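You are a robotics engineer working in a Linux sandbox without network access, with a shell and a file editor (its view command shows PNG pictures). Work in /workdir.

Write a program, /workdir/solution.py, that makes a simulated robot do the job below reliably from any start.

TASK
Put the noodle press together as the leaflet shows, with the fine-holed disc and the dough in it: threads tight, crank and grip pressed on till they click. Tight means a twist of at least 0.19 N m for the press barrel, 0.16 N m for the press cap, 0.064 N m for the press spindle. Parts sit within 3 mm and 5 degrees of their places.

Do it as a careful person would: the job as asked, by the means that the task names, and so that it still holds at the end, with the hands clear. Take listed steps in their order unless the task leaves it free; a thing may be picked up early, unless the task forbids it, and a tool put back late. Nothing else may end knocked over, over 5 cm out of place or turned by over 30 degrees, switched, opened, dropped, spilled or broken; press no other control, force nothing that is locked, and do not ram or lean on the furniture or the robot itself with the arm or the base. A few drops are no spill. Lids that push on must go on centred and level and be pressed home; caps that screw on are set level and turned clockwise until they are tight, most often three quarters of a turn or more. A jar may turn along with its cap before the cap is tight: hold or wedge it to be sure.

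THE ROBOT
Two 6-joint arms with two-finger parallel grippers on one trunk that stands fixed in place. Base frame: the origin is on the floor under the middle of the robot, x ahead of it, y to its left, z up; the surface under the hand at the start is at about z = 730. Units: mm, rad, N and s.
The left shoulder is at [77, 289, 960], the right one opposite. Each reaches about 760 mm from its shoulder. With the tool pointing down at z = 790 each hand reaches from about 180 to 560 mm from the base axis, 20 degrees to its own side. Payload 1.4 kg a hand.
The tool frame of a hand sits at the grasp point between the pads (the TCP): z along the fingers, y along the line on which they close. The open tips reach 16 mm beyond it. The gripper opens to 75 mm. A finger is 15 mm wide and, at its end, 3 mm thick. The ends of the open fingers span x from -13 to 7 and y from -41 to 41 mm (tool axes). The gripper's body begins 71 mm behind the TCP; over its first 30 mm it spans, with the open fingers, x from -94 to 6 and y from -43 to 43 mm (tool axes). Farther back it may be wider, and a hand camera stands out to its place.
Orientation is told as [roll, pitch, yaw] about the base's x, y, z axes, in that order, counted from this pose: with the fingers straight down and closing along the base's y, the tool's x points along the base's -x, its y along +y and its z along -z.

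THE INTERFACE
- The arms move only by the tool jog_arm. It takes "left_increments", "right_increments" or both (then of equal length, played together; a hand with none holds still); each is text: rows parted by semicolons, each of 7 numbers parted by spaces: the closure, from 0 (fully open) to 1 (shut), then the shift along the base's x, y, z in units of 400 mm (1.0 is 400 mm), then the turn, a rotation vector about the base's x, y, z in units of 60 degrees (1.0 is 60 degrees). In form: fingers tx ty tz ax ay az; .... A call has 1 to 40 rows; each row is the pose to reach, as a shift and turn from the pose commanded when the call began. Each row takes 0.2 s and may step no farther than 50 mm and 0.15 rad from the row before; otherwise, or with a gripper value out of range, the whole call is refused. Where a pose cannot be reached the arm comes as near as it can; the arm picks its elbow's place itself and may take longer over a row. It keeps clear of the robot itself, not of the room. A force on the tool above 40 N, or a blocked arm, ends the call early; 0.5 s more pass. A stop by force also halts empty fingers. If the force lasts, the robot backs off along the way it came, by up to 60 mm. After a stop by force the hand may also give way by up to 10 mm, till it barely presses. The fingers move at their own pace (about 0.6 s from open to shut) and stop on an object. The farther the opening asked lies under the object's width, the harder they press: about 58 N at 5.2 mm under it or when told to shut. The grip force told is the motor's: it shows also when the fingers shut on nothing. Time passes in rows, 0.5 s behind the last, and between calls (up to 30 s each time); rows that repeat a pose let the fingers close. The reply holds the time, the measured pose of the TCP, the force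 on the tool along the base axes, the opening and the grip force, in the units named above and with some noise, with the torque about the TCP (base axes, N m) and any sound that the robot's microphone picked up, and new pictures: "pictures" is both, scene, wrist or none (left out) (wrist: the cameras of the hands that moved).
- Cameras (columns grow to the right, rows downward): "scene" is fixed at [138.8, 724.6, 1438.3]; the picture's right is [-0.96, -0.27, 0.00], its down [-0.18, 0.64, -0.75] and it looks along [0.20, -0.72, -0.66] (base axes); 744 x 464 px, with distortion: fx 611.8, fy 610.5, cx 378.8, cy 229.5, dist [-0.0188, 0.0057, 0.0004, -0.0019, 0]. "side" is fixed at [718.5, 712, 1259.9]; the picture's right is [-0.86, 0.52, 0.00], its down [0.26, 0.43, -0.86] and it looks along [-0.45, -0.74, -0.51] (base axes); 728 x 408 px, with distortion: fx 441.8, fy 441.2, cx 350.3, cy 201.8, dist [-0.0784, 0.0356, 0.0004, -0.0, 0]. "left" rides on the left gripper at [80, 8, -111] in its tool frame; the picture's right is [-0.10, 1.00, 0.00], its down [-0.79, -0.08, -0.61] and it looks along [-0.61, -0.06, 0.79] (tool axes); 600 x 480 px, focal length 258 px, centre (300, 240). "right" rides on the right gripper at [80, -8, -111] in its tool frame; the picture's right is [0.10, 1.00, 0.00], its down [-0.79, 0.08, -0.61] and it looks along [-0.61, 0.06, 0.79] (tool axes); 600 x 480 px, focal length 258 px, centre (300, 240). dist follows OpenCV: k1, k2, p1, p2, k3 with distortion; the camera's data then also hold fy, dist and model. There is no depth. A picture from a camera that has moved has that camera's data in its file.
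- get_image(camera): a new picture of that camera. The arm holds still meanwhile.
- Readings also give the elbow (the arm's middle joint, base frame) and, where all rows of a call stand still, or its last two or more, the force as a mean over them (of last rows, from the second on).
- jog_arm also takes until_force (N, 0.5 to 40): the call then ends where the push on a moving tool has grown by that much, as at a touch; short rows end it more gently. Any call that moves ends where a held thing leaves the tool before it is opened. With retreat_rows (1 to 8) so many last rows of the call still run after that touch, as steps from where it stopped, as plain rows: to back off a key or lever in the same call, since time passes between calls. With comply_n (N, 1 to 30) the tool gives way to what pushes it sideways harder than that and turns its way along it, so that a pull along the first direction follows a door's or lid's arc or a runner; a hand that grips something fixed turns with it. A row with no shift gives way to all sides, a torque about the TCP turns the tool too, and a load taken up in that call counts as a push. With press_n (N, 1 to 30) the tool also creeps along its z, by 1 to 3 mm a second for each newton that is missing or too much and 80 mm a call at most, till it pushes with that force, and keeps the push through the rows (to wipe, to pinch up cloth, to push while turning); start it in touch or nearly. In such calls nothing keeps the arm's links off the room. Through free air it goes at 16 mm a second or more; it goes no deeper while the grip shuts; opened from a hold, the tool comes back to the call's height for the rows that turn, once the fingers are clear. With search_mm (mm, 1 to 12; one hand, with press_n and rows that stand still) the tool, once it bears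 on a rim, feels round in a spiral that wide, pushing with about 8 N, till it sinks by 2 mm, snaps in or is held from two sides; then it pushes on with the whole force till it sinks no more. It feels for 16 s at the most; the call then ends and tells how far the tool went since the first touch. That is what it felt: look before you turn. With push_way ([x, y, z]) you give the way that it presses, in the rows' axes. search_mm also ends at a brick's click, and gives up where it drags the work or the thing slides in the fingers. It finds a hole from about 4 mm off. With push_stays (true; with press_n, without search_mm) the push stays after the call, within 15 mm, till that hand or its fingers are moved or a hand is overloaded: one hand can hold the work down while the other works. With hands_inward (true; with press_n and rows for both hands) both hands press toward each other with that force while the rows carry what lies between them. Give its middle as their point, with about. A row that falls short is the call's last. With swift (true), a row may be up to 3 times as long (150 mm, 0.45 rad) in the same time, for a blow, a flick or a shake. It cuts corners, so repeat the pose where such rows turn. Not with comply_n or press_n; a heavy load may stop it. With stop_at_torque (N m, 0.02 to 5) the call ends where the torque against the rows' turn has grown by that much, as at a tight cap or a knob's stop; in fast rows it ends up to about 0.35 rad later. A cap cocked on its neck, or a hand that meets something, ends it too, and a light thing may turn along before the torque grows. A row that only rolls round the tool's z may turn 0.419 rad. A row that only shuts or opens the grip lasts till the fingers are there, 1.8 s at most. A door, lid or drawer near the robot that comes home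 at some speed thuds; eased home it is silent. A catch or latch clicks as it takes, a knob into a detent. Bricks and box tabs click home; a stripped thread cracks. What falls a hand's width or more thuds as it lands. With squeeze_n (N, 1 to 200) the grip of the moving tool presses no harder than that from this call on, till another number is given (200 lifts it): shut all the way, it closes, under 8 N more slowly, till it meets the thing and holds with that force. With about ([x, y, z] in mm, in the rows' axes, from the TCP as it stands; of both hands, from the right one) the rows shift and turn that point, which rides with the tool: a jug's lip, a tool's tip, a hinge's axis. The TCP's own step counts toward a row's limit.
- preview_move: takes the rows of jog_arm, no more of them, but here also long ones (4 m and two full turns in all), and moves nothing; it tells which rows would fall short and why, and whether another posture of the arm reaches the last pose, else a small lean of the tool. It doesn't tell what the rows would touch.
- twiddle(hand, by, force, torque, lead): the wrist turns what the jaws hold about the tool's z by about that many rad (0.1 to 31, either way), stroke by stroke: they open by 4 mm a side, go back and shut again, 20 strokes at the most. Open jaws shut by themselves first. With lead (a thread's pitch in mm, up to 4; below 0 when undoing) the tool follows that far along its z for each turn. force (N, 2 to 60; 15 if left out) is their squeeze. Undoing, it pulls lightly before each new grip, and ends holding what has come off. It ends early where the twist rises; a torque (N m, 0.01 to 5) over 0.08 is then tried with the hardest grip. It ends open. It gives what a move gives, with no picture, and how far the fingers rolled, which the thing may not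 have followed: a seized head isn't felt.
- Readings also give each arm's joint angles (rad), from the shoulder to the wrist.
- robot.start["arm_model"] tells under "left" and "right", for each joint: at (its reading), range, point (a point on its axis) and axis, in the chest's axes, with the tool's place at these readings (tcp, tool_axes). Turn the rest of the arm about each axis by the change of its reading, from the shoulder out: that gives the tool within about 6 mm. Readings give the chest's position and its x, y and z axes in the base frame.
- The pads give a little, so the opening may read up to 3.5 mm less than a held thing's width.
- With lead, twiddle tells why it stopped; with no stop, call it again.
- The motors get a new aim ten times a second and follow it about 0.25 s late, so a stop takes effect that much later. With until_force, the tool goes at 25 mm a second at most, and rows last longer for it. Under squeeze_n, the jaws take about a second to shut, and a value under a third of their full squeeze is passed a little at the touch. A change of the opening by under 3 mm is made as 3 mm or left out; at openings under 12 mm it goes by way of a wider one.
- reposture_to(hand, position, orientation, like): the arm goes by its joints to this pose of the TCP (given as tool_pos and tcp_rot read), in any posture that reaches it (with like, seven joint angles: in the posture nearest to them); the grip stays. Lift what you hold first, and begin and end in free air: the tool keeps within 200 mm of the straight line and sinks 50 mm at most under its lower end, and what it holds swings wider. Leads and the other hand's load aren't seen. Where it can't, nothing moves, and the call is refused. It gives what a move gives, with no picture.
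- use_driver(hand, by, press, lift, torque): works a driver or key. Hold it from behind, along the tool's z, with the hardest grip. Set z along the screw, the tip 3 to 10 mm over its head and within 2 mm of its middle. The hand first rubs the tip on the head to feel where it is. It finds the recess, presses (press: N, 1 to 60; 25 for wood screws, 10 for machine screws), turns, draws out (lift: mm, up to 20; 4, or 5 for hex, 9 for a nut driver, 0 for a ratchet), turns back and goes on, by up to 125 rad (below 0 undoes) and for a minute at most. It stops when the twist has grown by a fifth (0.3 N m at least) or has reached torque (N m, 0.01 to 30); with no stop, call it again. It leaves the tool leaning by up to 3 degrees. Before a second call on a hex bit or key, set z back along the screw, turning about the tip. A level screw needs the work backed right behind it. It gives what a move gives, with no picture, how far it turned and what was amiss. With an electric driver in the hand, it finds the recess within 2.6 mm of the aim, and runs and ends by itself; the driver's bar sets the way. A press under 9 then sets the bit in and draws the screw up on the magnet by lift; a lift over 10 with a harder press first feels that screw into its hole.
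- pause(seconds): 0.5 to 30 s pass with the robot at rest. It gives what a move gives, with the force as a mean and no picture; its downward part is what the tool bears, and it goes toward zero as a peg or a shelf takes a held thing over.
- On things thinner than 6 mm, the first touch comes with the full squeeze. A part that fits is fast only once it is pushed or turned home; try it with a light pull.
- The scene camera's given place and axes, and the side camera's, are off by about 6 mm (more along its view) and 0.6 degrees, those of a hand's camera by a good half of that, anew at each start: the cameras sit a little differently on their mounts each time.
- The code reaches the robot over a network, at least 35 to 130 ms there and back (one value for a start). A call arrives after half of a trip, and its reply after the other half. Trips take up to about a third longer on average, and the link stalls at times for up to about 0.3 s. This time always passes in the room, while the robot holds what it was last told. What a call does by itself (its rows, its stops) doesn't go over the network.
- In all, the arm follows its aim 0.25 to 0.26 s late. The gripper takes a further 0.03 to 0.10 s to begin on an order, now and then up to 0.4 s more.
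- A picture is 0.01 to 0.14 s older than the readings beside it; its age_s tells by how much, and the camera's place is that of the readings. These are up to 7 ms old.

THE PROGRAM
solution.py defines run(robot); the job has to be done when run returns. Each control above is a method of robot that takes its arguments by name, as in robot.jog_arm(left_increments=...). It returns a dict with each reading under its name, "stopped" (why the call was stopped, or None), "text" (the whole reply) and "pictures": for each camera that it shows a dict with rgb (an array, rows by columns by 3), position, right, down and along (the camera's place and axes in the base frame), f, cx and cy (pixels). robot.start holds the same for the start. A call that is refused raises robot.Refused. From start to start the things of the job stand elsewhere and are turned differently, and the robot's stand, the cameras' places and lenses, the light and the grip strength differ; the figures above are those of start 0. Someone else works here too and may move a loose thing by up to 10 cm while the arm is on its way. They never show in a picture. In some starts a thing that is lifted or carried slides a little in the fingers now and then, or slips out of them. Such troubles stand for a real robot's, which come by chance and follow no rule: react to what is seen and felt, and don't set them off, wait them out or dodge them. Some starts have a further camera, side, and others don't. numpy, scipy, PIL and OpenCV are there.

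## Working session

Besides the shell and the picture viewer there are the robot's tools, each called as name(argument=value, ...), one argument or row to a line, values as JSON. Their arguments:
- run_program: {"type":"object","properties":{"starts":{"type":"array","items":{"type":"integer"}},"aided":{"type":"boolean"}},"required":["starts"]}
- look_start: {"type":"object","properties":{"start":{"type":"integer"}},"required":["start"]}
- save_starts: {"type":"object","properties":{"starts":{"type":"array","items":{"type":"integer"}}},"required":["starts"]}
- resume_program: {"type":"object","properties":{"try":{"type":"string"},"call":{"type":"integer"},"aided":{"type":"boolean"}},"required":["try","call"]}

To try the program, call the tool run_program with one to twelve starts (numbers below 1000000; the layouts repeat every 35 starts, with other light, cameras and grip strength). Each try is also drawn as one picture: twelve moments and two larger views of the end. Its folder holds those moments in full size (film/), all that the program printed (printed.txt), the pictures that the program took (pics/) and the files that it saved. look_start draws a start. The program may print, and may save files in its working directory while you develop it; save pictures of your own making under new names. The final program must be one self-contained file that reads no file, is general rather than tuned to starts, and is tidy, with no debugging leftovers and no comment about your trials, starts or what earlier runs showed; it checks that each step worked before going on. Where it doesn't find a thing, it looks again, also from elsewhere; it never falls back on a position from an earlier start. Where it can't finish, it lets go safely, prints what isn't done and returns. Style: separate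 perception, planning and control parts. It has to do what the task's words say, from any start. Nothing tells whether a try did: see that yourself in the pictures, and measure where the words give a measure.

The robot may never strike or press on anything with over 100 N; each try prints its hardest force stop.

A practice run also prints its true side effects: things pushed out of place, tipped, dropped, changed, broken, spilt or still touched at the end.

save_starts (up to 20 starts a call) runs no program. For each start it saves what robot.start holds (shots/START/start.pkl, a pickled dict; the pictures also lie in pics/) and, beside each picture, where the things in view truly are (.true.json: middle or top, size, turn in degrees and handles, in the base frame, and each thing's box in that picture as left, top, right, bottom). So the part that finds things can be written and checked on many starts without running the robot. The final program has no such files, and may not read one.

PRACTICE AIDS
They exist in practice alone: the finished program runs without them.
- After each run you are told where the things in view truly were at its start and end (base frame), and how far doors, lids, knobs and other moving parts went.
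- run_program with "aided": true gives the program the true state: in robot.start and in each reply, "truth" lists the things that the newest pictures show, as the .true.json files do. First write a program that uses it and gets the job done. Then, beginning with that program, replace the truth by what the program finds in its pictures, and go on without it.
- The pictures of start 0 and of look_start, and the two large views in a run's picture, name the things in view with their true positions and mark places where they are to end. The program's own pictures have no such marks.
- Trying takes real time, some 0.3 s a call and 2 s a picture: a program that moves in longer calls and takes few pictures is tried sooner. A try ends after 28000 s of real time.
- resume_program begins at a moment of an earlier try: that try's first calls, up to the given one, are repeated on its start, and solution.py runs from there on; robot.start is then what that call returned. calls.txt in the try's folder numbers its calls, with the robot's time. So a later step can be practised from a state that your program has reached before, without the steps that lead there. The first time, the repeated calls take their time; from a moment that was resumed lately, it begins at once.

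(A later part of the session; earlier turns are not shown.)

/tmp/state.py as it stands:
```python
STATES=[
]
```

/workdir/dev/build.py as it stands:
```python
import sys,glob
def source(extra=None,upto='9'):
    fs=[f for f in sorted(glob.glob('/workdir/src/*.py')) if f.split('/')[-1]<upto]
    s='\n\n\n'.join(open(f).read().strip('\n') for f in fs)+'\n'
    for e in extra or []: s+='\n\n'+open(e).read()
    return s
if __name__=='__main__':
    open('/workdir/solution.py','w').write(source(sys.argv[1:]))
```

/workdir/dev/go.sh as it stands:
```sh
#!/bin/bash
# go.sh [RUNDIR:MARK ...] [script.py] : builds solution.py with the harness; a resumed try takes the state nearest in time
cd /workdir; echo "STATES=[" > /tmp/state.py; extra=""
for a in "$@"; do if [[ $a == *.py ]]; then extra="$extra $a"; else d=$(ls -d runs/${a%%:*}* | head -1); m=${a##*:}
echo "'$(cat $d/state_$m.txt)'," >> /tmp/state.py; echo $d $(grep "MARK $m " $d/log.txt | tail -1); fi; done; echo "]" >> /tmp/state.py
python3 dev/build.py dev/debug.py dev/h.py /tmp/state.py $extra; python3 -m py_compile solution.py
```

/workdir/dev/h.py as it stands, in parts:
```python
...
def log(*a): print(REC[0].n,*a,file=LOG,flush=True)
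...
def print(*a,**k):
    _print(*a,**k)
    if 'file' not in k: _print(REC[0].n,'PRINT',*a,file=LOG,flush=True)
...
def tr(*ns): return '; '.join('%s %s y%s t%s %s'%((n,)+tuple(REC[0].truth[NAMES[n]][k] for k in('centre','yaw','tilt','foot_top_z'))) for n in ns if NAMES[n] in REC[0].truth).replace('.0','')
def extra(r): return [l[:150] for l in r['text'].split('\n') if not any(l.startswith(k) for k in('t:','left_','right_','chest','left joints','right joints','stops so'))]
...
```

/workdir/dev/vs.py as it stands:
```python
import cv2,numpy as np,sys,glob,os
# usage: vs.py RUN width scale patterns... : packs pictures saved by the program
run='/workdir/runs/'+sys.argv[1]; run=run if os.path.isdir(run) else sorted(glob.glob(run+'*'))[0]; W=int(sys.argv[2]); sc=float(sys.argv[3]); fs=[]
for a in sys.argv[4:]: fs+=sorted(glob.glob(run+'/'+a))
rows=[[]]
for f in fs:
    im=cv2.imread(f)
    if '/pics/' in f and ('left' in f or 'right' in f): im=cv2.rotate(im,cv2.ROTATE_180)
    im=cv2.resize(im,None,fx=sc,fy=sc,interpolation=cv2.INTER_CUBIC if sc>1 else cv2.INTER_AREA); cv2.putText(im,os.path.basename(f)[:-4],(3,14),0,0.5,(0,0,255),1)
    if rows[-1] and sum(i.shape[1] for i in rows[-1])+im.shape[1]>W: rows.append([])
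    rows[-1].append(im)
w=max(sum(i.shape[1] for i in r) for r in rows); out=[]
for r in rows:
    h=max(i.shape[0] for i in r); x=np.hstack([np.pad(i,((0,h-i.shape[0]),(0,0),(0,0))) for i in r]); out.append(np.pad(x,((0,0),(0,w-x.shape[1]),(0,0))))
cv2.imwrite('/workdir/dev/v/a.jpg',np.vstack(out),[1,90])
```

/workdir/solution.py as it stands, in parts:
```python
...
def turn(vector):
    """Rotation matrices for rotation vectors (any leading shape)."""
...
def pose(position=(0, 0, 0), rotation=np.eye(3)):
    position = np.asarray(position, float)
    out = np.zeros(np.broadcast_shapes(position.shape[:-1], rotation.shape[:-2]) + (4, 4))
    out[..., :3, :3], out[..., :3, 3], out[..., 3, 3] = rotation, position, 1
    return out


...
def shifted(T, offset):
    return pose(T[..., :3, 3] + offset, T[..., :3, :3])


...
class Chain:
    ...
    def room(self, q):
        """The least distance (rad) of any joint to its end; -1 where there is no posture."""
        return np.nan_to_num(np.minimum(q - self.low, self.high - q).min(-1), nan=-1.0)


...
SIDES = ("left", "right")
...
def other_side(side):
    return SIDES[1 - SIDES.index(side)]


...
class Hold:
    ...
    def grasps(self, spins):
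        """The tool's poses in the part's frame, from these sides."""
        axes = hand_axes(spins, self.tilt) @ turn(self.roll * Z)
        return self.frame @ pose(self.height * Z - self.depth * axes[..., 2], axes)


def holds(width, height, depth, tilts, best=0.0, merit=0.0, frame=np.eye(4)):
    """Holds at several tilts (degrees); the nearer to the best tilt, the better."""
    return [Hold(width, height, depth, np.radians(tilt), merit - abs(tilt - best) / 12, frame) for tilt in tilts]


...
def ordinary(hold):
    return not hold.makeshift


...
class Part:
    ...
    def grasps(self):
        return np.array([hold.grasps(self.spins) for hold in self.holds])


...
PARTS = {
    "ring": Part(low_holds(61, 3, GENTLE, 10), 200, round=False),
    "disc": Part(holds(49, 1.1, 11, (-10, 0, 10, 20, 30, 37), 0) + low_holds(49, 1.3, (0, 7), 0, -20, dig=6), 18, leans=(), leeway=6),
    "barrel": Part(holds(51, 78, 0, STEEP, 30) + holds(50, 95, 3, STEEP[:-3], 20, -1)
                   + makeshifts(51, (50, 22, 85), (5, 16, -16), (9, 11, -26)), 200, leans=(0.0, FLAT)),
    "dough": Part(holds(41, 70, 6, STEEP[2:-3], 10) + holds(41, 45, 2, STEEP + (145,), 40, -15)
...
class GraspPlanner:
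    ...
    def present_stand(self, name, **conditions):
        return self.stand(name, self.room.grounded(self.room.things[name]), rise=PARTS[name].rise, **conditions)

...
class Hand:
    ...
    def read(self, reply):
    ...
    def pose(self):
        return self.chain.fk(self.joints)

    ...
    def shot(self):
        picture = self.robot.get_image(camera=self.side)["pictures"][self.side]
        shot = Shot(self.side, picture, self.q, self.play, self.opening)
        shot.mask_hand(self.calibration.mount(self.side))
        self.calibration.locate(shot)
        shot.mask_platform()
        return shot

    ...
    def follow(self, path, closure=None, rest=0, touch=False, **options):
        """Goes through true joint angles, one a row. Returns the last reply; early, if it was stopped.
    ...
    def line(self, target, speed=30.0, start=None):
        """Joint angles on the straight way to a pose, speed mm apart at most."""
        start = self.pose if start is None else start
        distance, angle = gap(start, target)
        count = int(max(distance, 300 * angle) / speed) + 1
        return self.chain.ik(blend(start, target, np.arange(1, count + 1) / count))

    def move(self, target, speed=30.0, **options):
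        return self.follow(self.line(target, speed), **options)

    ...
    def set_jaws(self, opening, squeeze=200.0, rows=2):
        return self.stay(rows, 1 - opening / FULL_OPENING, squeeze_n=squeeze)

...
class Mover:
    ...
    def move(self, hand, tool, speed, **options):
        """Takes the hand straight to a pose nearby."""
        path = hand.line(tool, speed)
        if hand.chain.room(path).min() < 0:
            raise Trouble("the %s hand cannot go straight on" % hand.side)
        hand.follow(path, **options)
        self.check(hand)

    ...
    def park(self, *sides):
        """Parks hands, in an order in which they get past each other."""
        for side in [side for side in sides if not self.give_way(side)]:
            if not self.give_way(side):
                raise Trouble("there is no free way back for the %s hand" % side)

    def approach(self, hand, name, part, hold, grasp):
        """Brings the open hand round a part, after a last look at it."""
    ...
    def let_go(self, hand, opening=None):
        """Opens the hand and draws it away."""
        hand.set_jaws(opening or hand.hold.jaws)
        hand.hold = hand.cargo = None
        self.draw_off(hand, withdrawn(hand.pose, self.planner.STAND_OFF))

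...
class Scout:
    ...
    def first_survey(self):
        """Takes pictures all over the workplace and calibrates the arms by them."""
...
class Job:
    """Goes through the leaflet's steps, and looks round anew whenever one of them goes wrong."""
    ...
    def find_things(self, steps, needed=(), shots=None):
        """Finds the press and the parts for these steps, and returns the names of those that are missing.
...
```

```bash
cd /workdir; awk '$2>430 && $2<760' runs/047_start854256/calls.txt | grep get_image | awk '{printf "%s@%d ",$1,$2}'; echo; ls runs/047_start854256/pics | grep png | awk -F_ '$1>240 && $1<480' | tr '\n' ' ' | sed 's/.png//g; s/_left/l/g; s/_right/r/g'; echo; grep "plan dough\|picked.*dough \[\|set down\|Trouble" runs/046_start746/log.txt runs/046_start762/log.txt | cut -c15-230
```

```text
230@435 236@442 238@447 243@459 250@467 253@477 254@477 255@477 257@479 272@510 274@514 276@517 278@520 280@526 282@528 284@531 286@533 288@535 290@538 293@543 295@547 297@549 299@551 301@557 303@560 305@562 307@564 309@566 311@568 314@588 320@596 322@598 324@602 329@609 334@619 336@621 338@624 340@626 342@633 344@635 346@637 348@639 350@641 352@644 355@649 357@652 359@656 361@658 363@664 365@666 367@668 369@670 371@672 373@674 376@695 383@704 385@706 387@709 392@723 399@732 401@737 406@745 413@753 
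259r 262l 264l 271l 273l 279l 286l 289r 290l 291r 293l 310l 312l 314l 316l 318l 320l 322l 324l 326l 329l 332r 334r 336r 338r 340r 342r 344r 346r 348r 351r 354r 360r 362r 365r 370r 375l 377l 379l 381l 383l 386l 388l 390l 392l 394l 397r 399r 401r 403r 405r 407r 409r 412r 414r 416r 419r 426r 429r 431r 436r 443r 445r 451r 458r 461l 462r 463l 467r 468l 470r 471l 473r 474l 476r 477l 
746/log.txt:57 set down [ 492. -199.  767.]
746/log.txt:104 set down [ 312. -159.  742.]
746/log.txt:117 set down [436. 238. 742.]
746/log.txt:237 plan dough [('left', -90, 60, 5, [401, 278, 762], 0), ('left', 55, 70, 6, [315, -166, 851], 1)]
746/log.txt:246 picked left pos [605.8  97.1 772.3] F [ 3.1 -1.8 -2.9] T [0.01 0.   0.02] w 30.8 gf 9.4 [] dough [627, 66, 777] y110 t56 [731, 823]
746/log.txt:251 set down [401. 278. 762.]
746/log.txt:251 plan dough [('left', 55, 70, 6, [315, -166, 851], 1)]
746/log.txt:260 picked left pos [397.4 195.  787.9] F [ 2.9 -3.6 -4.2] T [-0.01 -0.06  0.  ] w 32.3 gf 4.2 [] dough [416, 210, 787] y173 t93 [756, 817]
746/log.txt:316 PRINT Trouble with the piston: there is no free way for the right hand.
746/log.txt:330 set down [547. 318. 738.]
746/log.txt:644 set down [407. 132. 742.]
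762/log.txt:55 set down [ 430. -339.  767.]
762/log.txt:97 set down [ 340. -210.  742.]
762/log.txt:109 set down [ 381. -323.  767.]
762/log.txt:122 set down [467. 150. 742.]
762/log.txt:222 plan dough [('left', -55, 70, 6, [343, -214, 851], 1)]
762/log.txt:232 picked left pos [619.9  43.7 800.8] F [ 4.7 -1.6 -3.6] T [ 0.04  0.07 -0.03] w 33.5 gf 4.5 [] dough [653, 17, 787] y-105 t108 [749, 824]
762/log.txt:232 PRINT Trouble with the dough: the dough sits so askew in the fingers that its place is out of reach.
762/log.txt:240 set down [731.  27. 756.]
762/log.txt:283 plan dough [('left', -50, 71, 9, [440, -61, 742], 1), ('right', 20, 70, 6, [343, -215, 851], 1)]
762/log.txt:292 picked left pos [621.9  48.6 803.8] F [ 5.4 -2.2 -2. ] T [ 0.04  0.09 -0.03] w 32.9 gf 6.4 [] dough [658, 27, 796] y-88 t92 [772, 821]
762/log.txt:297 set down [440. -61. 742.]
762/log.txt:297 plan dough [('right', 20, 70, 6, [343, -215, 851], 1)]
762/log.txt:307 picked right pos [441.1 -60.6 839.7] F [-2.6 -1.2 -2.8] T [ 0.06 -0.09  0.01] w 34.6 gf 4.1 [] dough [430, -75, 808] y-22 t178 [766, 850]
762/log.txt:696 PRINT Trouble with the crank: the right hand was stopped (the crank slipped out).
762/log.txt:797 set down [ 442. -113.  753.]
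```

```bash
cd /workdir; ls runs/047_start854256/pics | grep png | awk -F_ '$1>=240 && $1<262' | tr '\n' ' '; python3 dev/vs.py 047_start854256 1600 0.53 pics/264_left.png pics/271_left.png pics/273_left.png pics/279_left.png pics/286_left.png pics/289_right.png pics/290_left.png pics/293_left.png pics/354_right.png pics/360_right.png pics/362_right.png pics/365_right.png pics/370_right.png pics/419_right.png pics/426_right.png pics/429_right.png pics/431_right.png pics/436_right.png pics/443_right.png pics/445_right.png
```

```text
259_right.png 
```

View /workdir/dev/v/a.jpg

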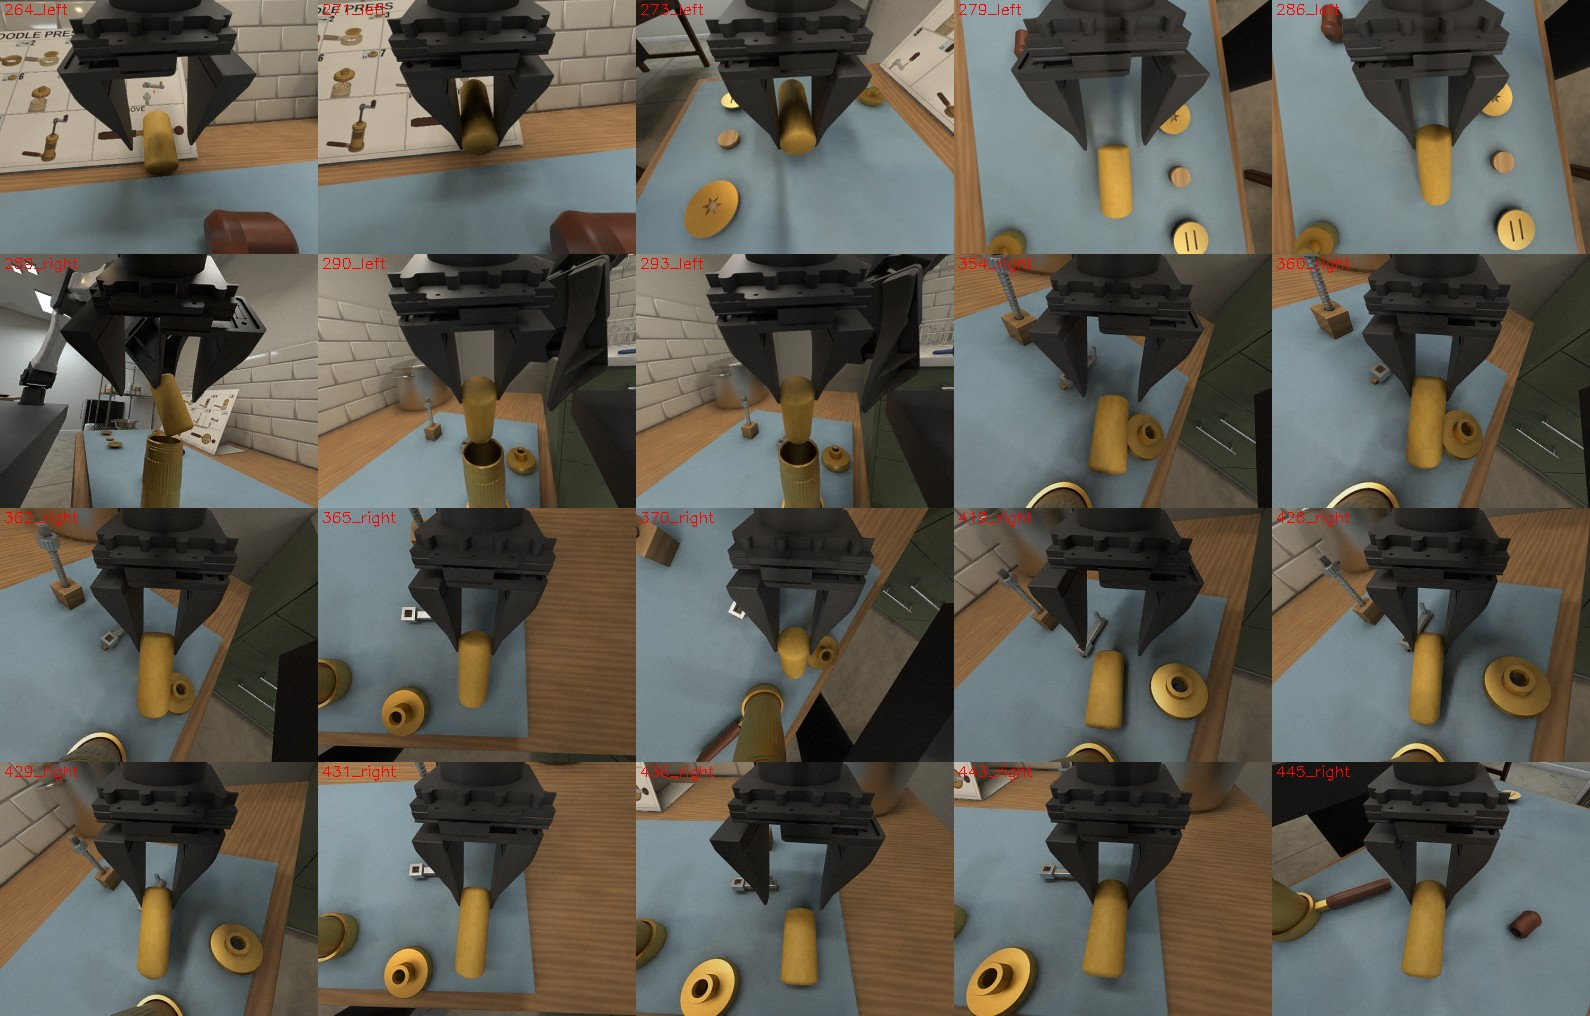

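```bash
cd /workdir; cp -r src src_047; cp solution.py dev/sol_047.py; cat > dev/x_latch.py <<'E'
# does asking for the present opening keep the jaws from closing further on the dough?
def _dough_test(self):
    self.find_things(self.steps, shots=self.scout.first_survey())
    M=self.mover; G=self.grasps; name='dough'; part=PARTS[name]
    rng=np.random.default_rng(int(abs(REC[0].start['left_tool_pos'][0]*1000+REC[0].start['right_tool_pos'][1]*10)))
    st_=G.present_stand(name,usable=lambda hold:hold.height>60 and abs(hold.tilt)<0.7 and ordinary(hold))
    side=max(SIDES,key=lambda s:st_.scores[s].max()); k,j=np.unravel_index(st_.scores[side].argmax(),st_.scores[side].shape)
    h=M.hands[side]; hold=part.holds[k]; log('hold',name,side,np.degrees(hold.tilt),hold.height,hold.depth)
    M.park(other_side(side)); M.approach(h,name,part,hold,part.grasps[k,j])
    r=lambda:'%.1f:%.1f%s'%(h.opening,h.reply[h.side+"_gripper_force"],'!' if h.reply['stopped'] else '')
    def close(): h.set_jaws(45,200,3); h.set_jaws(0,4.5,6)
    for d,sq in ((0.4,4.5),(0.0,4.5),(1.0,4.5),(0.4,200),(-1.0,4.5),(0.4,4.5)):
        h.set_jaws(55); close(); a=r(); h.set_jaws(h.opening-d,sq,2); b=r(); h.read(h.robot.pause(seconds=1.0)); log('sq',d,sq,a,b,r(),extra(h.reply))
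    T=h.pose; up=shifted(T,75*Z); out=[]
    def shake(n):
        out=[]
        for i in range(n):
            goal=up@pose([0,0,0],turn((0.75 if i%2 else -0.75)*Y)@turn(rng.uniform(-.4,.4)*Z)); goal=shifted(goal,np.r_[rng.uniform(-25,25,2),10])
            q=h.line(goal,40)
            if h.chain.room(q).min()<0.05: q=q[np.cumprod(h.chain.room(q)>0.05)>0]
            if len(q): h.follow(q); out.append(r())
        return ' '.join(out)
    h.move(up,8); log('sq lifted',r()); h.shot()
    log('sq latched',shake(12)); h.shot(); log('sq',tr('dough'))
    h.set_jaws(0,4.5,6); log('sq shut',r())
    log('sq free',shake(12)); h.shot(); log('sq',tr('dough'))
    h.move(shifted(T,3*Z),8); h.set_jaws(55); M.let_go(h)
Job.run=_dough_test
E
dev/go.sh dev/x_latch.py
```

```text
(no output)
```

run_program(
  starts=[636641,740,744,4,22,297888],
  aided=true,
)

```text
start 636641: the program ran to its end; ended at 191 s after 110 calls; force stops 0; side effects: pr dough broken; picture: runs/048_start636641/film.png
truly, at the start (base frame, mm): fine-holed disc middle [279.0, 235.0, 753.0], turned -90.0 degrees; dough roll middle [370.0, 181.0, 783.0], turned 2.0 degrees; press piston middle [298.0, -9.0, 754.0], turned -39.0 degrees; press barrel middle [415.0, -171.0, 767.0], turned 129.0 degrees; press cap middle [510.0, 17.0, 757.0], turned -108.0 degrees; press spindle middle [459.0, -310.0, 801.0], turned -90.0 degrees; press crank middle [349.0, -315.0, 764.0], turned -90.0 degrees; wooden crank grip middle [335.0, -214.0, 753.0], turned -71.0 degrees; star disc middle [279.0, 150.0, 753.0], turned -90.0 degrees; press ring middle [409.0, 10.0, 751.0], turned -90.0 degrees; blue parts board middle [369.0, -20.0, 753.0], turned -90.0 degrees; ribbon disc middle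 [279.0, 320.0, 753.0], turned -90.0 degrees
truly, at the end (base frame, mm): fine-holed disc middle [279.0, 235.0, 753.0], turned -90.0 degrees; dough roll middle [382.0, 179.0, 762.0], turned 64.0 degrees; press piston middle [298.0, -9.0, 754.0], turned -39.0 degrees; press barrel middle [402.0, -192.0, 767.0], turned -122.0 degrees; press cap middle [510.0, 17.0, 757.0], turned -108.0 degrees; press spindle middle [459.0, -310.0, 801.0], turned -90.0 degrees; press crank middle [349.0, -315.0, 764.0], turned -90.0 degrees; wooden crank grip middle [335.0, -214.0, 753.0], turned -71.0 degrees; star disc middle [279.0, 150.0, 753.0], turned -90.0 degrees; ribbon disc middle [279.0, 320.0, 753.0], turned -90.0 degrees; press ring middle [409.0, 10.0, 751.0], turned -90.0 degrees; blue parts board middle [369.0, -20.0, 753.0], turned -90.0 degrees; noodle press leaflet middle [717.0, 122.0, 863.0], turned -97.0 degrees

start 740: the program ran to its end; ended at 183 s after 110 calls; force stops 0; side effects: none; picture: runs/048_start740/film.png
truly, at the start (base frame, mm): fine-holed disc middle [379.0, 235.0, 753.0], turned -90.0 degrees; dough roll middle [331.0, 52.0, 783.0], turned -142.0 degrees; press piston middle [472.0, 228.0, 754.0], turned -20.0 degrees; press barrel middle [291.0, -251.0, 767.0], turned 9.0 degrees; press cap middle [611.0, 23.0, 757.0], turned -90.0 degrees; press spindle middle [559.0, -310.0, 801.0], turned -90.0 degrees; press crank middle [449.0, -315.0, 764.0], turned -90.0 degrees; wooden crank grip middle [587.0, -212.0, 753.0], turned 50.0 degrees; star disc middle [379.0, 150.0, 753.0], turned -90.0 degrees; ribbon disc middle [379.0, 320.0, 753.0], turned -90.0 degrees; blue parts board middle [469.0, -20.0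, 753.0], turned -90.0 degrees; press ring middle [509.0, 10.0, 751.0], turned -90.0 degrees
truly, at the end (base frame, mm): fine-holed disc middle [379.0, 235.0, 753.0], turned -90.0 degrees; dough roll middle [330.0, 53.0, 783.0], turned -143.0 degrees; press piston middle [472.0, 228.0, 754.0], turned -20.0 degrees; press barrel middle [312.0, -248.0, 767.0], turned 9.0 degrees; press cap middle [611.0, 23.0, 757.0], turned -90.0 degrees; press spindle middle [559.0, -310.0, 801.0], turned -90.0 degrees; press crank middle [449.0, -315.0, 764.0], turned -90.0 degrees; wooden crank grip middle [587.0, -212.0, 753.0], turned 50.0 degrees; star disc middle [379.0, 150.0, 753.0], turned -90.0 degrees; blue parts board middle [469.0, -20.0, 753.0], turned -90.0 degrees; press ring middle [509.0, 10.0, 751.0], turned -90.0 degrees; ribbon disc middle [379.0, 320.0, 753.0], turned -90.0 degrees

start 744: the program ran to its end; ended at 192 s after 110 calls; force stops 0; side effects: none; picture: runs/048_start744/film.png
truly, at the start (base frame, mm): fine-holed disc middle [329.0, 135.0, 753.0], turned -90.0 degrees; dough roll middle [475.0, 155.0, 783.0], turned 60.0 degrees; press piston middle [263.0, 56.0, 754.0], turned 82.0 degrees; press barrel middle [593.0, -222.0, 767.0], turned -138.0 degrees; press cap middle [263.0, -291.0, 757.0], turned 59.0 degrees; press spindle middle [509.0, -410.0, 801.0], turned -90.0 degrees; press crank middle [399.0, -415.0, 764.0], turned -90.0 degrees; wooden crank grip middle [549.0, -145.0, 753.0], turned -63.0 degrees; star disc middle [329.0, 50.0, 753.0], turned -90.0 degrees; press ring middle [459.0, -90.0, 751.0], turned -90.0 degrees; ribbon disc middle [329.0, 220.0, 753.0], turned -90.0 degrees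; blue parts board middle [419.0, -120.0, 753.0], turned -90.0 degrees
truly, at the end (base frame, mm): fine-holed disc middle [329.0, 135.0, 753.0], turned -90.0 degrees; dough roll middle [467.0, 157.0, 783.0], turned 65.0 degrees; press piston middle [263.0, 56.0, 754.0], turned 82.0 degrees; press barrel middle [589.0, -225.0, 767.0], turned -143.0 degrees; press cap middle [263.0, -291.0, 757.0], turned 59.0 degrees; press spindle middle [509.0, -410.0, 801.0], turned -90.0 degrees; press crank middle [399.0, -415.0, 764.0], turned -90.0 degrees; wooden crank grip middle [549.0, -145.0, 753.0], turned -63.0 degrees; ribbon disc middle [329.0, 220.0, 753.0], turned -90.0 degrees; star disc middle [329.0, 50.0, 753.0], turned -90.0 degrees; press ring middle [459.0, -90.0, 751.0], turned -90.0 degrees; noodle press leaflet middle [777.0, 104.0, 863.0], turned -89.0 degrees; blue parts board middle [419.0, -120.0, 753.0], turned -90.0 degrees

start 4: the program ran to its end; ended at 183 s after 110 calls; force stops 0; side effects: none; picture: runs/048_start4/film.png
truly, at the start (base frame, mm): fine-holed disc middle [329.0, 185.0, 753.0], turned -90.0 degrees; dough roll middle [419.0, 231.0, 783.0], turned -126.0 degrees; press piston middle [592.0, 169.0, 754.0], turned -70.0 degrees; press barrel middle [264.0, -178.0, 767.0], turned 66.0 degrees; press cap middle [273.0, -16.0, 757.0], turned -48.0 degrees; press spindle middle [509.0, -360.0, 801.0], turned -90.0 degrees; press crank middle [399.0, -365.0, 764.0], turned -90.0 degrees; wooden crank grip middle [354.0, -446.0, 753.0], turned -133.0 degrees; star disc middle [329.0, 100.0, 753.0], turned -90.0 degrees; ribbon disc middle [329.0, 270.0, 753.0], turned -90.0 degrees; blue parts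 board middle [419.0, -70.0, 753.0], turned -90.0 degrees; press ring middle [459.0, -40.0, 751.0], turned -90.0 degrees
truly, at the end (base frame, mm): fine-holed disc middle [329.0, 185.0, 753.0], turned -90.0 degrees; dough roll middle [411.0, 233.0, 783.0], turned -129.0 degrees; press piston middle [592.0, 169.0, 754.0], turned -70.0 degrees; press barrel middle [287.0, -184.0, 767.0], turned -14.0 degrees; press cap middle [273.0, -16.0, 757.0], turned -48.0 degrees; press spindle middle [509.0, -360.0, 801.0], turned -90.0 degrees; press crank middle [399.0, -365.0, 764.0], turned -90.0 degrees; wooden crank grip middle [354.0, -446.0, 753.0], turned -133.0 degrees; ribbon disc middle [329.0, 270.0, 753.0], turned -90.0 degrees; star disc middle [329.0, 100.0, 753.0], turned -90.0 degrees; press ring middle [459.0, -40.0, 751.0], turned -90.0 degrees; blue parts board middle [419.0, -70.0, 753.0], turned -90.0 degrees; noodle press leaflet middle [765.0, 97.0, 863.0], turned -91.0 degrees

start 22: the program ran to its end; ended at 200 s after 110 calls; force stops 0; side effects: none; picture: runs/048_start22/film.png
truly, at the start (base frame, mm): fine-holed disc middle [379.0, 235.0, 753.0], turned -90.0 degrees; dough roll middle [620.0, 172.0, 783.0], turned 95.0 degrees; press piston middle [308.0, 95.0, 754.0], turned 73.0 degrees; press barrel middle [597.0, 87.0, 767.0], turned 128.0 degrees; press cap middle [556.0, -175.0, 757.0], turned -125.0 degrees; press spindle middle [559.0, -310.0, 801.0], turned -90.0 degrees; press crank middle [449.0, -315.0, 764.0], turned -90.0 degrees; wooden crank grip middle [452.0, -198.0, 753.0], turned -33.0 degrees; star disc middle [379.0, 150.0, 753.0], turned -90.0 degrees; blue parts board middle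 [469.0, -20.0, 753.0], turned -90.0 degrees; press ring middle [509.0, 10.0, 751.0], turned -90.0 degrees; ribbon disc middle [379.0, 320.0, 753.0], turned -90.0 degrees; dish brush middle [-100.0, -698.0, 930.0], turned 180.0 degrees
truly, at the end (base frame, mm): fine-holed disc middle [379.0, 235.0, 753.0], turned -90.0 degrees; dough roll middle [612.0, 174.0, 783.0], turned 93.0 degrees; press piston middle [308.0, 95.0, 754.0], turned 73.0 degrees; press barrel middle [575.0, 76.0, 767.0], turned -153.0 degrees; press cap middle [556.0, -175.0, 757.0], turned -125.0 degrees; press spindle middle [559.0, -310.0, 801.0], turned -90.0 degrees; press crank middle [449.0, -315.0, 764.0], turned -90.0 degrees; wooden crank grip middle [452.0, -198.0, 753.0], turned -33.0 degrees; noodle press leaflet middle [804.0, 166.0, 863.0], turned -87.0 degrees; press ring middle [509.0, 10.0, 751.0], turned -90.0 degrees; star disc middle [379.0, 150.0, 753.0], turned -90.0 degrees; blue parts board middle [469.0, -20.0, 753.0], turned -90.0 degrees; ribbon disc middle [379.0, 320.0, 753.0], turned -90.0 degrees

start 297888: the program ran to its end; ended at 190 s after 110 calls; force stops 0; side effects: none; picture: runs/048_start297888/film.png
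truly, at the start (base frame, mm): fine-holed disc middle [329.0, 235.0, 753.0], turned -90.0 degrees; dough roll middle [392.0, 278.0, 783.0], turned 68.0 degrees; press piston middle [231.0, 82.0, 751.0], turned -174.0 degrees; press barrel middle [595.0, 24.0, 767.0], turned 163.0 degrees; press cap middle [519.0, -172.0, 757.0], turned 108.0 degrees; press spindle middle [509.0, -310.0, 801.0], turned -90.0 degrees; press crank middle [399.0, -315.0, 764.0], turned -90.0 degrees; wooden crank grip middle [331.0, -107.0, 753.0], turned -112.0 degrees; star disc middle [329.0, 150.0, 753.0], turned -90.0 degrees; press ring middle [459.0, 10.0, 751.0], turned -90.0 degrees; blue parts board middle [419.0, -20.0, 753.0], turned -90.0 degrees; ribbon disc middle [329.0, 320.0, 753.0], turned -90.0 degrees
truly, at the end (base frame, mm): fine-holed disc middle [329.0, 235.0, 753.0], turned -90.0 degrees; dough roll middle [391.0, 279.0, 783.0], turned 68.0 degrees; press piston middle [231.0, 82.0, 751.0], turned -174.0 degrees; press barrel middle [592.0, 27.0, 767.0], turned 132.0 degrees; press cap middle [519.0, -172.0, 757.0], turned 108.0 degrees; press spindle middle [509.0, -310.0, 801.0], turned -90.0 degrees; press crank middle [399.0, -315.0, 764.0], turned -90.0 degrees; wooden crank grip middle [331.0, -107.0, 753.0], turned -112.0 degrees; ribbon disc middle [329.0, 320.0, 753.0], turned -90.0 degrees; star disc middle [329.0, 150.0, 753.0], turned -90.0 degrees; press ring middle [459.0, 10.0, 751.0], turned -90.0 degrees; blue parts board middle [419.0, -20.0, 753.0], turned -90.0 degrees; noodle press leaflet middle [779.0, 190.0, 863.0], turned -88.0 degrees
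```

```bash
cd /workdir; for r in runs/048_*; do echo $r; grep " sq \| hold \|CRASH\|Error" $r/log.txt | cut -c1-200; done
```

```text
runs/048_start22
43 hold dough left 35.0 70 6
52 sq 0.4 4.5 33.0:5.3 33.0:5.6 33.0:4.9 []
57 sq 0.0 4.5 33.0:5.8 33.0:5.2 33.0:4.8 []
62 sq 1.0 4.5 33.0:5.6 33.0:5.6 33.0:5.8 []
67 sq 0.4 200 33.0:4.9 33.0:5.5 33.0:5.4 []
72 sq -1.0 4.5 33.0:5.4 33.0:5.5 33.0:5.7 []
77 sq 0.4 4.5 33.0:5.9 33.0:5.2 33.0:5.3 []
78 sq lifted 33.0:5.1
91 sq latched 33.0:5.3 33.0:5.6 33.0:5.5 33.0:5.3 33.0:5.4 33.0:5.1 33.0:5.5 33.0:5.6 33.0:5.6 33.0:4.8 33.0:6.3 33.0:5.6
92 sq dough [606, 181, 863] y88 t16 [816, 911]
93 sq shut 33.0:4.9
105 sq free 33.0:5.1 33.0:5.4 33.0:5.4 33.0:5.2 33.0:5.7 33.0:5.8 33.0:5.6 33.0:5.2 33.0:5.2 33.0:5.5 33.0:5.5 33.0:5.7
106 sq dough [587, 196, 853] y73 t24 [805, 902]
runs/048_start297888
43 hold dough left 0.0 70 6
52 sq 0.4 4.5 32.8:5.2 32.8:5.8 32.8:5.7 []
57 sq 0.0 4.5 32.8:5.7 32.8:5.4 32.8:5.1 []
62 sq 1.0 4.5 33.6:4.3 33.6:4.1 33.6:4.6 []
67 sq 0.4 200 32.8:5.9 32.8:5.5 32.8:5.6 []
72 sq -1.0 4.5 32.8:5.8 32.8:5.5 32.8:5.9 []
77 sq 0.4 4.5 32.8:5.9 32.8:5.6 32.8:6.3 []
78 sq lifted 32.8:5.7
91 sq latched 32.8:5.5 32.8:5.7 32.8:5.3 32.8:5.3 32.8:5.9 32.8:5.7 32.8:5.7 32.8:6.0 32.8:6.2 32.8:5.7 32.8:4.8 32.8:5.1
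92 sq dough [399, 298, 869] y64 t14 [823, 915]
93 sq shut 32.8:5.9
105 sq free 32.8:5.3 32.8:5.2 32.8:5.5 32.8:5.4 32.8:6.0 32.8:5.8 32.8:5.4 32.8:6.3 32.8:6.4 32.8:6.0 32.8:6.3 32.8:5.7
106 sq dough [407, 271, 869] y61 t14 [824, 914]
runs/048_start4
43 hold dough left 0.0 70 6
52 sq 0.4 4.5 34.9:3.2 34.9:2.7 34.9:3.4 []
57 sq 0.0 4.5 34.9:3.5 34.9:2.8 34.9:3.9 []
62 sq 1.0 4.5 34.6:2.8 34.6:2.8 34.6:3.4 []
67 sq 0.4 200 34.6:3.3 34.6:3.3 34.6:3.5 []
72 sq -1.0 4.5 34.6:3.4 34.6:3.1 34.6:3.8 []
77 sq 0.4 4.5 34.6:3.5 34.6:2.9 34.6:3.2 []
78 sq lifted 34.6:3.0
91 sq latched 34.6:3.5 34.6:3.3 34.6:3.4 34.6:3.2 34.6:3.4 34.6:2.9 34.6:3.4 34.6:3.6 34.6:3.3 34.6:2.9 34.6:3.2 34.6:3.2
92 sq dough [403, 225, 870] y-129 t7 [825, 914]
93 sq shut 34.6:2.6
105 sq free 34.6:3.5 34.6:3.3 34.6:3.1 34.6:3.3 34.6:3.1 34.6:3.5 34.6:3.0 34.6:3.2 34.6:3.6 34.6:3.7 34.6:3.2 34.6:2.6
106 sq dough [432, 251, 865] y-132 t14 [819, 912]
runs/048_start636641
43 hold dough left 0.0 70 6
52 sq 0.4 4.5 35.0:3.1 35.0:3.5 35.0:2.9 []
57 sq 0.0 4.5 34.6:3.8 34.6:3.8 34.6:3.7 []
62 sq 1.0 4.5 34.6:3.4 34.6:3.8 34.6:3.4 []
67 sq 0.4 200 34.6:3.6 34.6:3.2 34.6:3.6 []
72 sq -1.0 4.5 33.2:5.4 33.2:5.2 33.2:5.3 []
77 sq 0.4 4.5 35.0:3.1 35.0:3.4 35.0:3.6 []
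78 sq lifted 35.0:3.3
91 sq latched 35.0:3.3 35.0:2.3 35.0:2.9 35.0:2.6 35.0:2.6 35.0:3.4 35.0:2.8 35.0:2.7 35.0:2.6 35.0:2.6 35.0:2.6 35.0:3.2
92 sq dough [375, 167, 864] y17 t22 [815, 913]
93 sq shut 35.0:2.8
105 sq free 29.7:15.3 28.3:7.7 28.3:7.7 28.0:7.9 28.0:7.6 28.3:7.7 28.3:7.6 28.0:7.9 28.3:8.6 28.0:6.8 28.0:7.0 28.0:7.1
106 sq dough [343, 193, 860] y31 t43 [811, 910]
runs/048_start740
43 hold dough left 0.0 70 6
52 sq 0.4 4.5 33.6:4.8 33.6:5.0 33.6:5.1 []
57 sq 0.0 4.5 34.5:3.9 34.5:4.1 34.5:4.0 []
62 sq 1.0 4.5 34.7:3.2 34.7:3.6 34.7:3.8 []
67 sq 0.4 200 34.5:4.0 34.5:4.4 34.5:3.8 []
72 sq -1.0 4.5 34.5:4.0 34.5:4.8 34.5:3.8 []
77 sq 0.4 4.5 33.1:6.2 33.1:6.0 33.1:5.8 []
78 sq lifted 33.1:5.8
91 sq latched 33.1:6.2 33.1:5.7 33.1:6.2 33.1:5.7 33.1:5.6 33.1:6.1 33.1:5.7 33.1:6.2 33.1:6.0 33.1:5.2 33.1:5.5 33.1:5.5
92 sq dough [334, 58, 871] y-122 t13 [825, 916]
93 sq shut 33.1:5.7
105 sq free 33.1:5.8 33.1:5.7 33.1:5.8 33.1:5.6 33.1:6.3 32.9:6.3 32.9:5.9 32.9:5.8 32.9:5.9 32.9:5.6 33.1:5.7 32.9:5.1
106 sq dough [334, 43, 869] y-134 t8 [824, 914]
runs/048_start744
43 hold dough left 0.0 70 6
52 sq 0.4 4.5 32.9:5.9 32.9:6.2 32.9:6.7 []
57 sq 0.0 4.5 32.9:6.7 32.9:6.9 32.9:5.9 []
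62 sq 1.0 4.5 32.9:7.0 32.9:6.8 32.9:6.7 []
67 sq 0.4 200 33.4:5.6 33.4:5.0 33.4:5.4 []
72 sq -1.0 4.5 32.9:5.6 32.9:6.1 32.9:5.9 []
77 sq 0.4 4.5 32.9:6.4 32.9:6.4 32.9:6.1 []
78 sq lifted 32.9:6.0
91 sq latched 32.9:5.9 32.9:6.0 32.7:5.4 32.7:5.4 32.7:4.8 32.7:5.4 32.7:5.4 32.7:5.4 32.7:5.4 32.9:5.8 32.7:5.4 32.7:5.5
92 sq dough [477, 150, 861] y81 t1 [820, 903]
93 sq shut 32.7:5.2
105 sq free 32.7:5.4 32.7:5.2 32.7:5.5 32.7:5.7 32.7:5.4 32.7:5.5 32.7:5.2 32.7:5.1 32.7:5.5 32.7:6.3 32.7:5.7 32.7:5.1
106 sq dough [448, 175, 858] y57 t9 [815, 902]
```

```bash
cd /workdir; python3 - <<'E'
import glob,re
for f in sorted(glob.glob('runs/0[34][0-9]_*/log.txt')):
    run=f.split('/')[1].replace('_start','_')
    if run<'035': continue
    L=open(f).read().split('\n'); out=[]; on=False; off=0
    for l in L:
        if 'MARK dough ' in l: on=True
        if 'MARK piston ' in l: on=False
        if not on: continue
        if ' plan dough' in l: out.append('PLAN '+' '.join('%s%s/%s%s'%(m[0][0],m[1],m[2],'^' if m[3]=='1' else '_') for m in re.findall(r"\('(\w+)', (-?\d+), (\d+), \d+, \[[^\]]*\], (-?\d)\)",l))); off=0
        elif ' picked ' in l and 'dough [' in l: out.append('pk t%s'%re.search(r' t(\d+) ',l)[1])
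        elif '  off' in l and not off: off=1; m=re.search(r'dough \[.*? t(\d+) ',l); out.append('over t%s'%(m[1] if m else None))
        elif 'Trouble' in l: out.append('TROUBLE '+l.split(': ')[1][:40])
    ts=[int(x[4:]) for x in out if x.startswith('pk')]
    if any(12<t<168 for t in ts) or any('TROUBLE' in x for x in out): print(run,'; '.join(out))
E
```

```text
035_2 PLAN ; PLAN ; TROUBLE no hand can bring the dough to its place; PLAN ; PLAN ; TROUBLE no hand can bring the dough to its place; PLAN ; PLAN ; TROUBLE no hand can bring the dough to its place; PLAN ; PLAN ; TROUBLE no hand can bring the dough to its place; PLAN ; PLAN ; TROUBLE no hand can bring the dough to its place; PLAN ; PLAN ; TROUBLE no hand can bring the dough to its place
035_21 PLAN ; pk t65; over t16; TROUBLE the right hand was stopped (the dough sl
036_11 PLAN l-90/71_ l45/70^; pk t59; PLAN l45/70^; TROUBLE the dough is not where it was.; PLAN l-70/70^ r20/70^; TROUBLE the jaws closed to 35 mm on the dough.; PLAN l-90/71_ l55/70^; TROUBLE the jaws closed to 35 mm on the dough.; PLAN l-90/71_ l55/70^; TROUBLE the dough is not where it was.; PLAN l-70/70^ r20/70^; PLAN l-80/71_ l45/70^; TROUBLE the jaws closed to 35 mm on the dough.; PLAN l-70/70^ r20/70^; PLAN l-80/71_ l45/70^; TROUBLE the jaws closed to 35 mm on the dough.
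036_2 PLAN l-80/60_ l55/70^; pk t60; PLAN l55/70^; TROUBLE the dough is not where it was.; PLAN l-70/60^ l55/70^; pk t62; PLAN l55/70^; pk t178; over t177
036_24 PLAN r35/70^; TROUBLE the right hand was stopped (the dough sl; PLAN r35/70^; TROUBLE the right hand was stopped (the dough sl; PLAN r35/70^; pk t1; over t2
036_27 PLAN l-55/70^ r35/70^; TROUBLE the left hand cannot go straight on.; PLAN l-50/71^ r35/70^; pk t98; PLAN r35/70^; TROUBLE the dough is not where it was.; PLAN r-45/70^; pk t98; PLAN r20/70^; TROUBLE the dough is not where it was.; PLAN r55/70^; pk t66; TROUBLE the dough or the press is not to be seen; PLAN r55/70^; pk t63; over t20
036_31 PLAN r-45/70^; pk t88; over t177; TROUBLE the right hand was stopped (out of reach
042_355 PLAN r20/70^; pk t1; over t1; TROUBLE the press is not where it was.
042_373 PLAN l-70/70^; pk t77; over t178
042_381 PLAN r-45/70^; pk t90; over t179
045_702 PLAN l-70/48_ l55/70^; pk t61; PLAN l55/70^; pk t98; over t178
045_711 PLAN l-90/60_ l45/70^; pk t51; PLAN l45/70^; pk t114; over tNone; TROUBLE the right hand was stopped (out of reach
045_723 PLAN l-55/70^; pk t77; over t174
045_727 PLAN l-55/70^; PLAN l-45/70^ r20/70^; TROUBLE the left hand was stopped (stopped in ro; PLAN l-50/71^ l45/70^; pk t100; TROUBLE there is no free way for the left hand.; PLAN l-35/70^ r35/70^; pk t103; PLAN r35/70^; PLAN l45/70^; pk t178; over t177
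045_731 PLAN r-45/70^; pk t89; over t175
046_737 PLAN l-70/48_ l55/70^; pk t61; PLAN l55/70^; pk t91; over t177
046_746 PLAN l-90/60_ l55/70^; pk t56; PLAN l55/70^; pk t93; over t174
046_758 PLAN l-70/70^; pk t79; over t175
046_762 PLAN l-55/70^; pk t108; TROUBLE the dough sits so askew in the fingers t; PLAN l-50/71^ r20/70^; pk t92; PLAN r20/70^; pk t178; over t179
```

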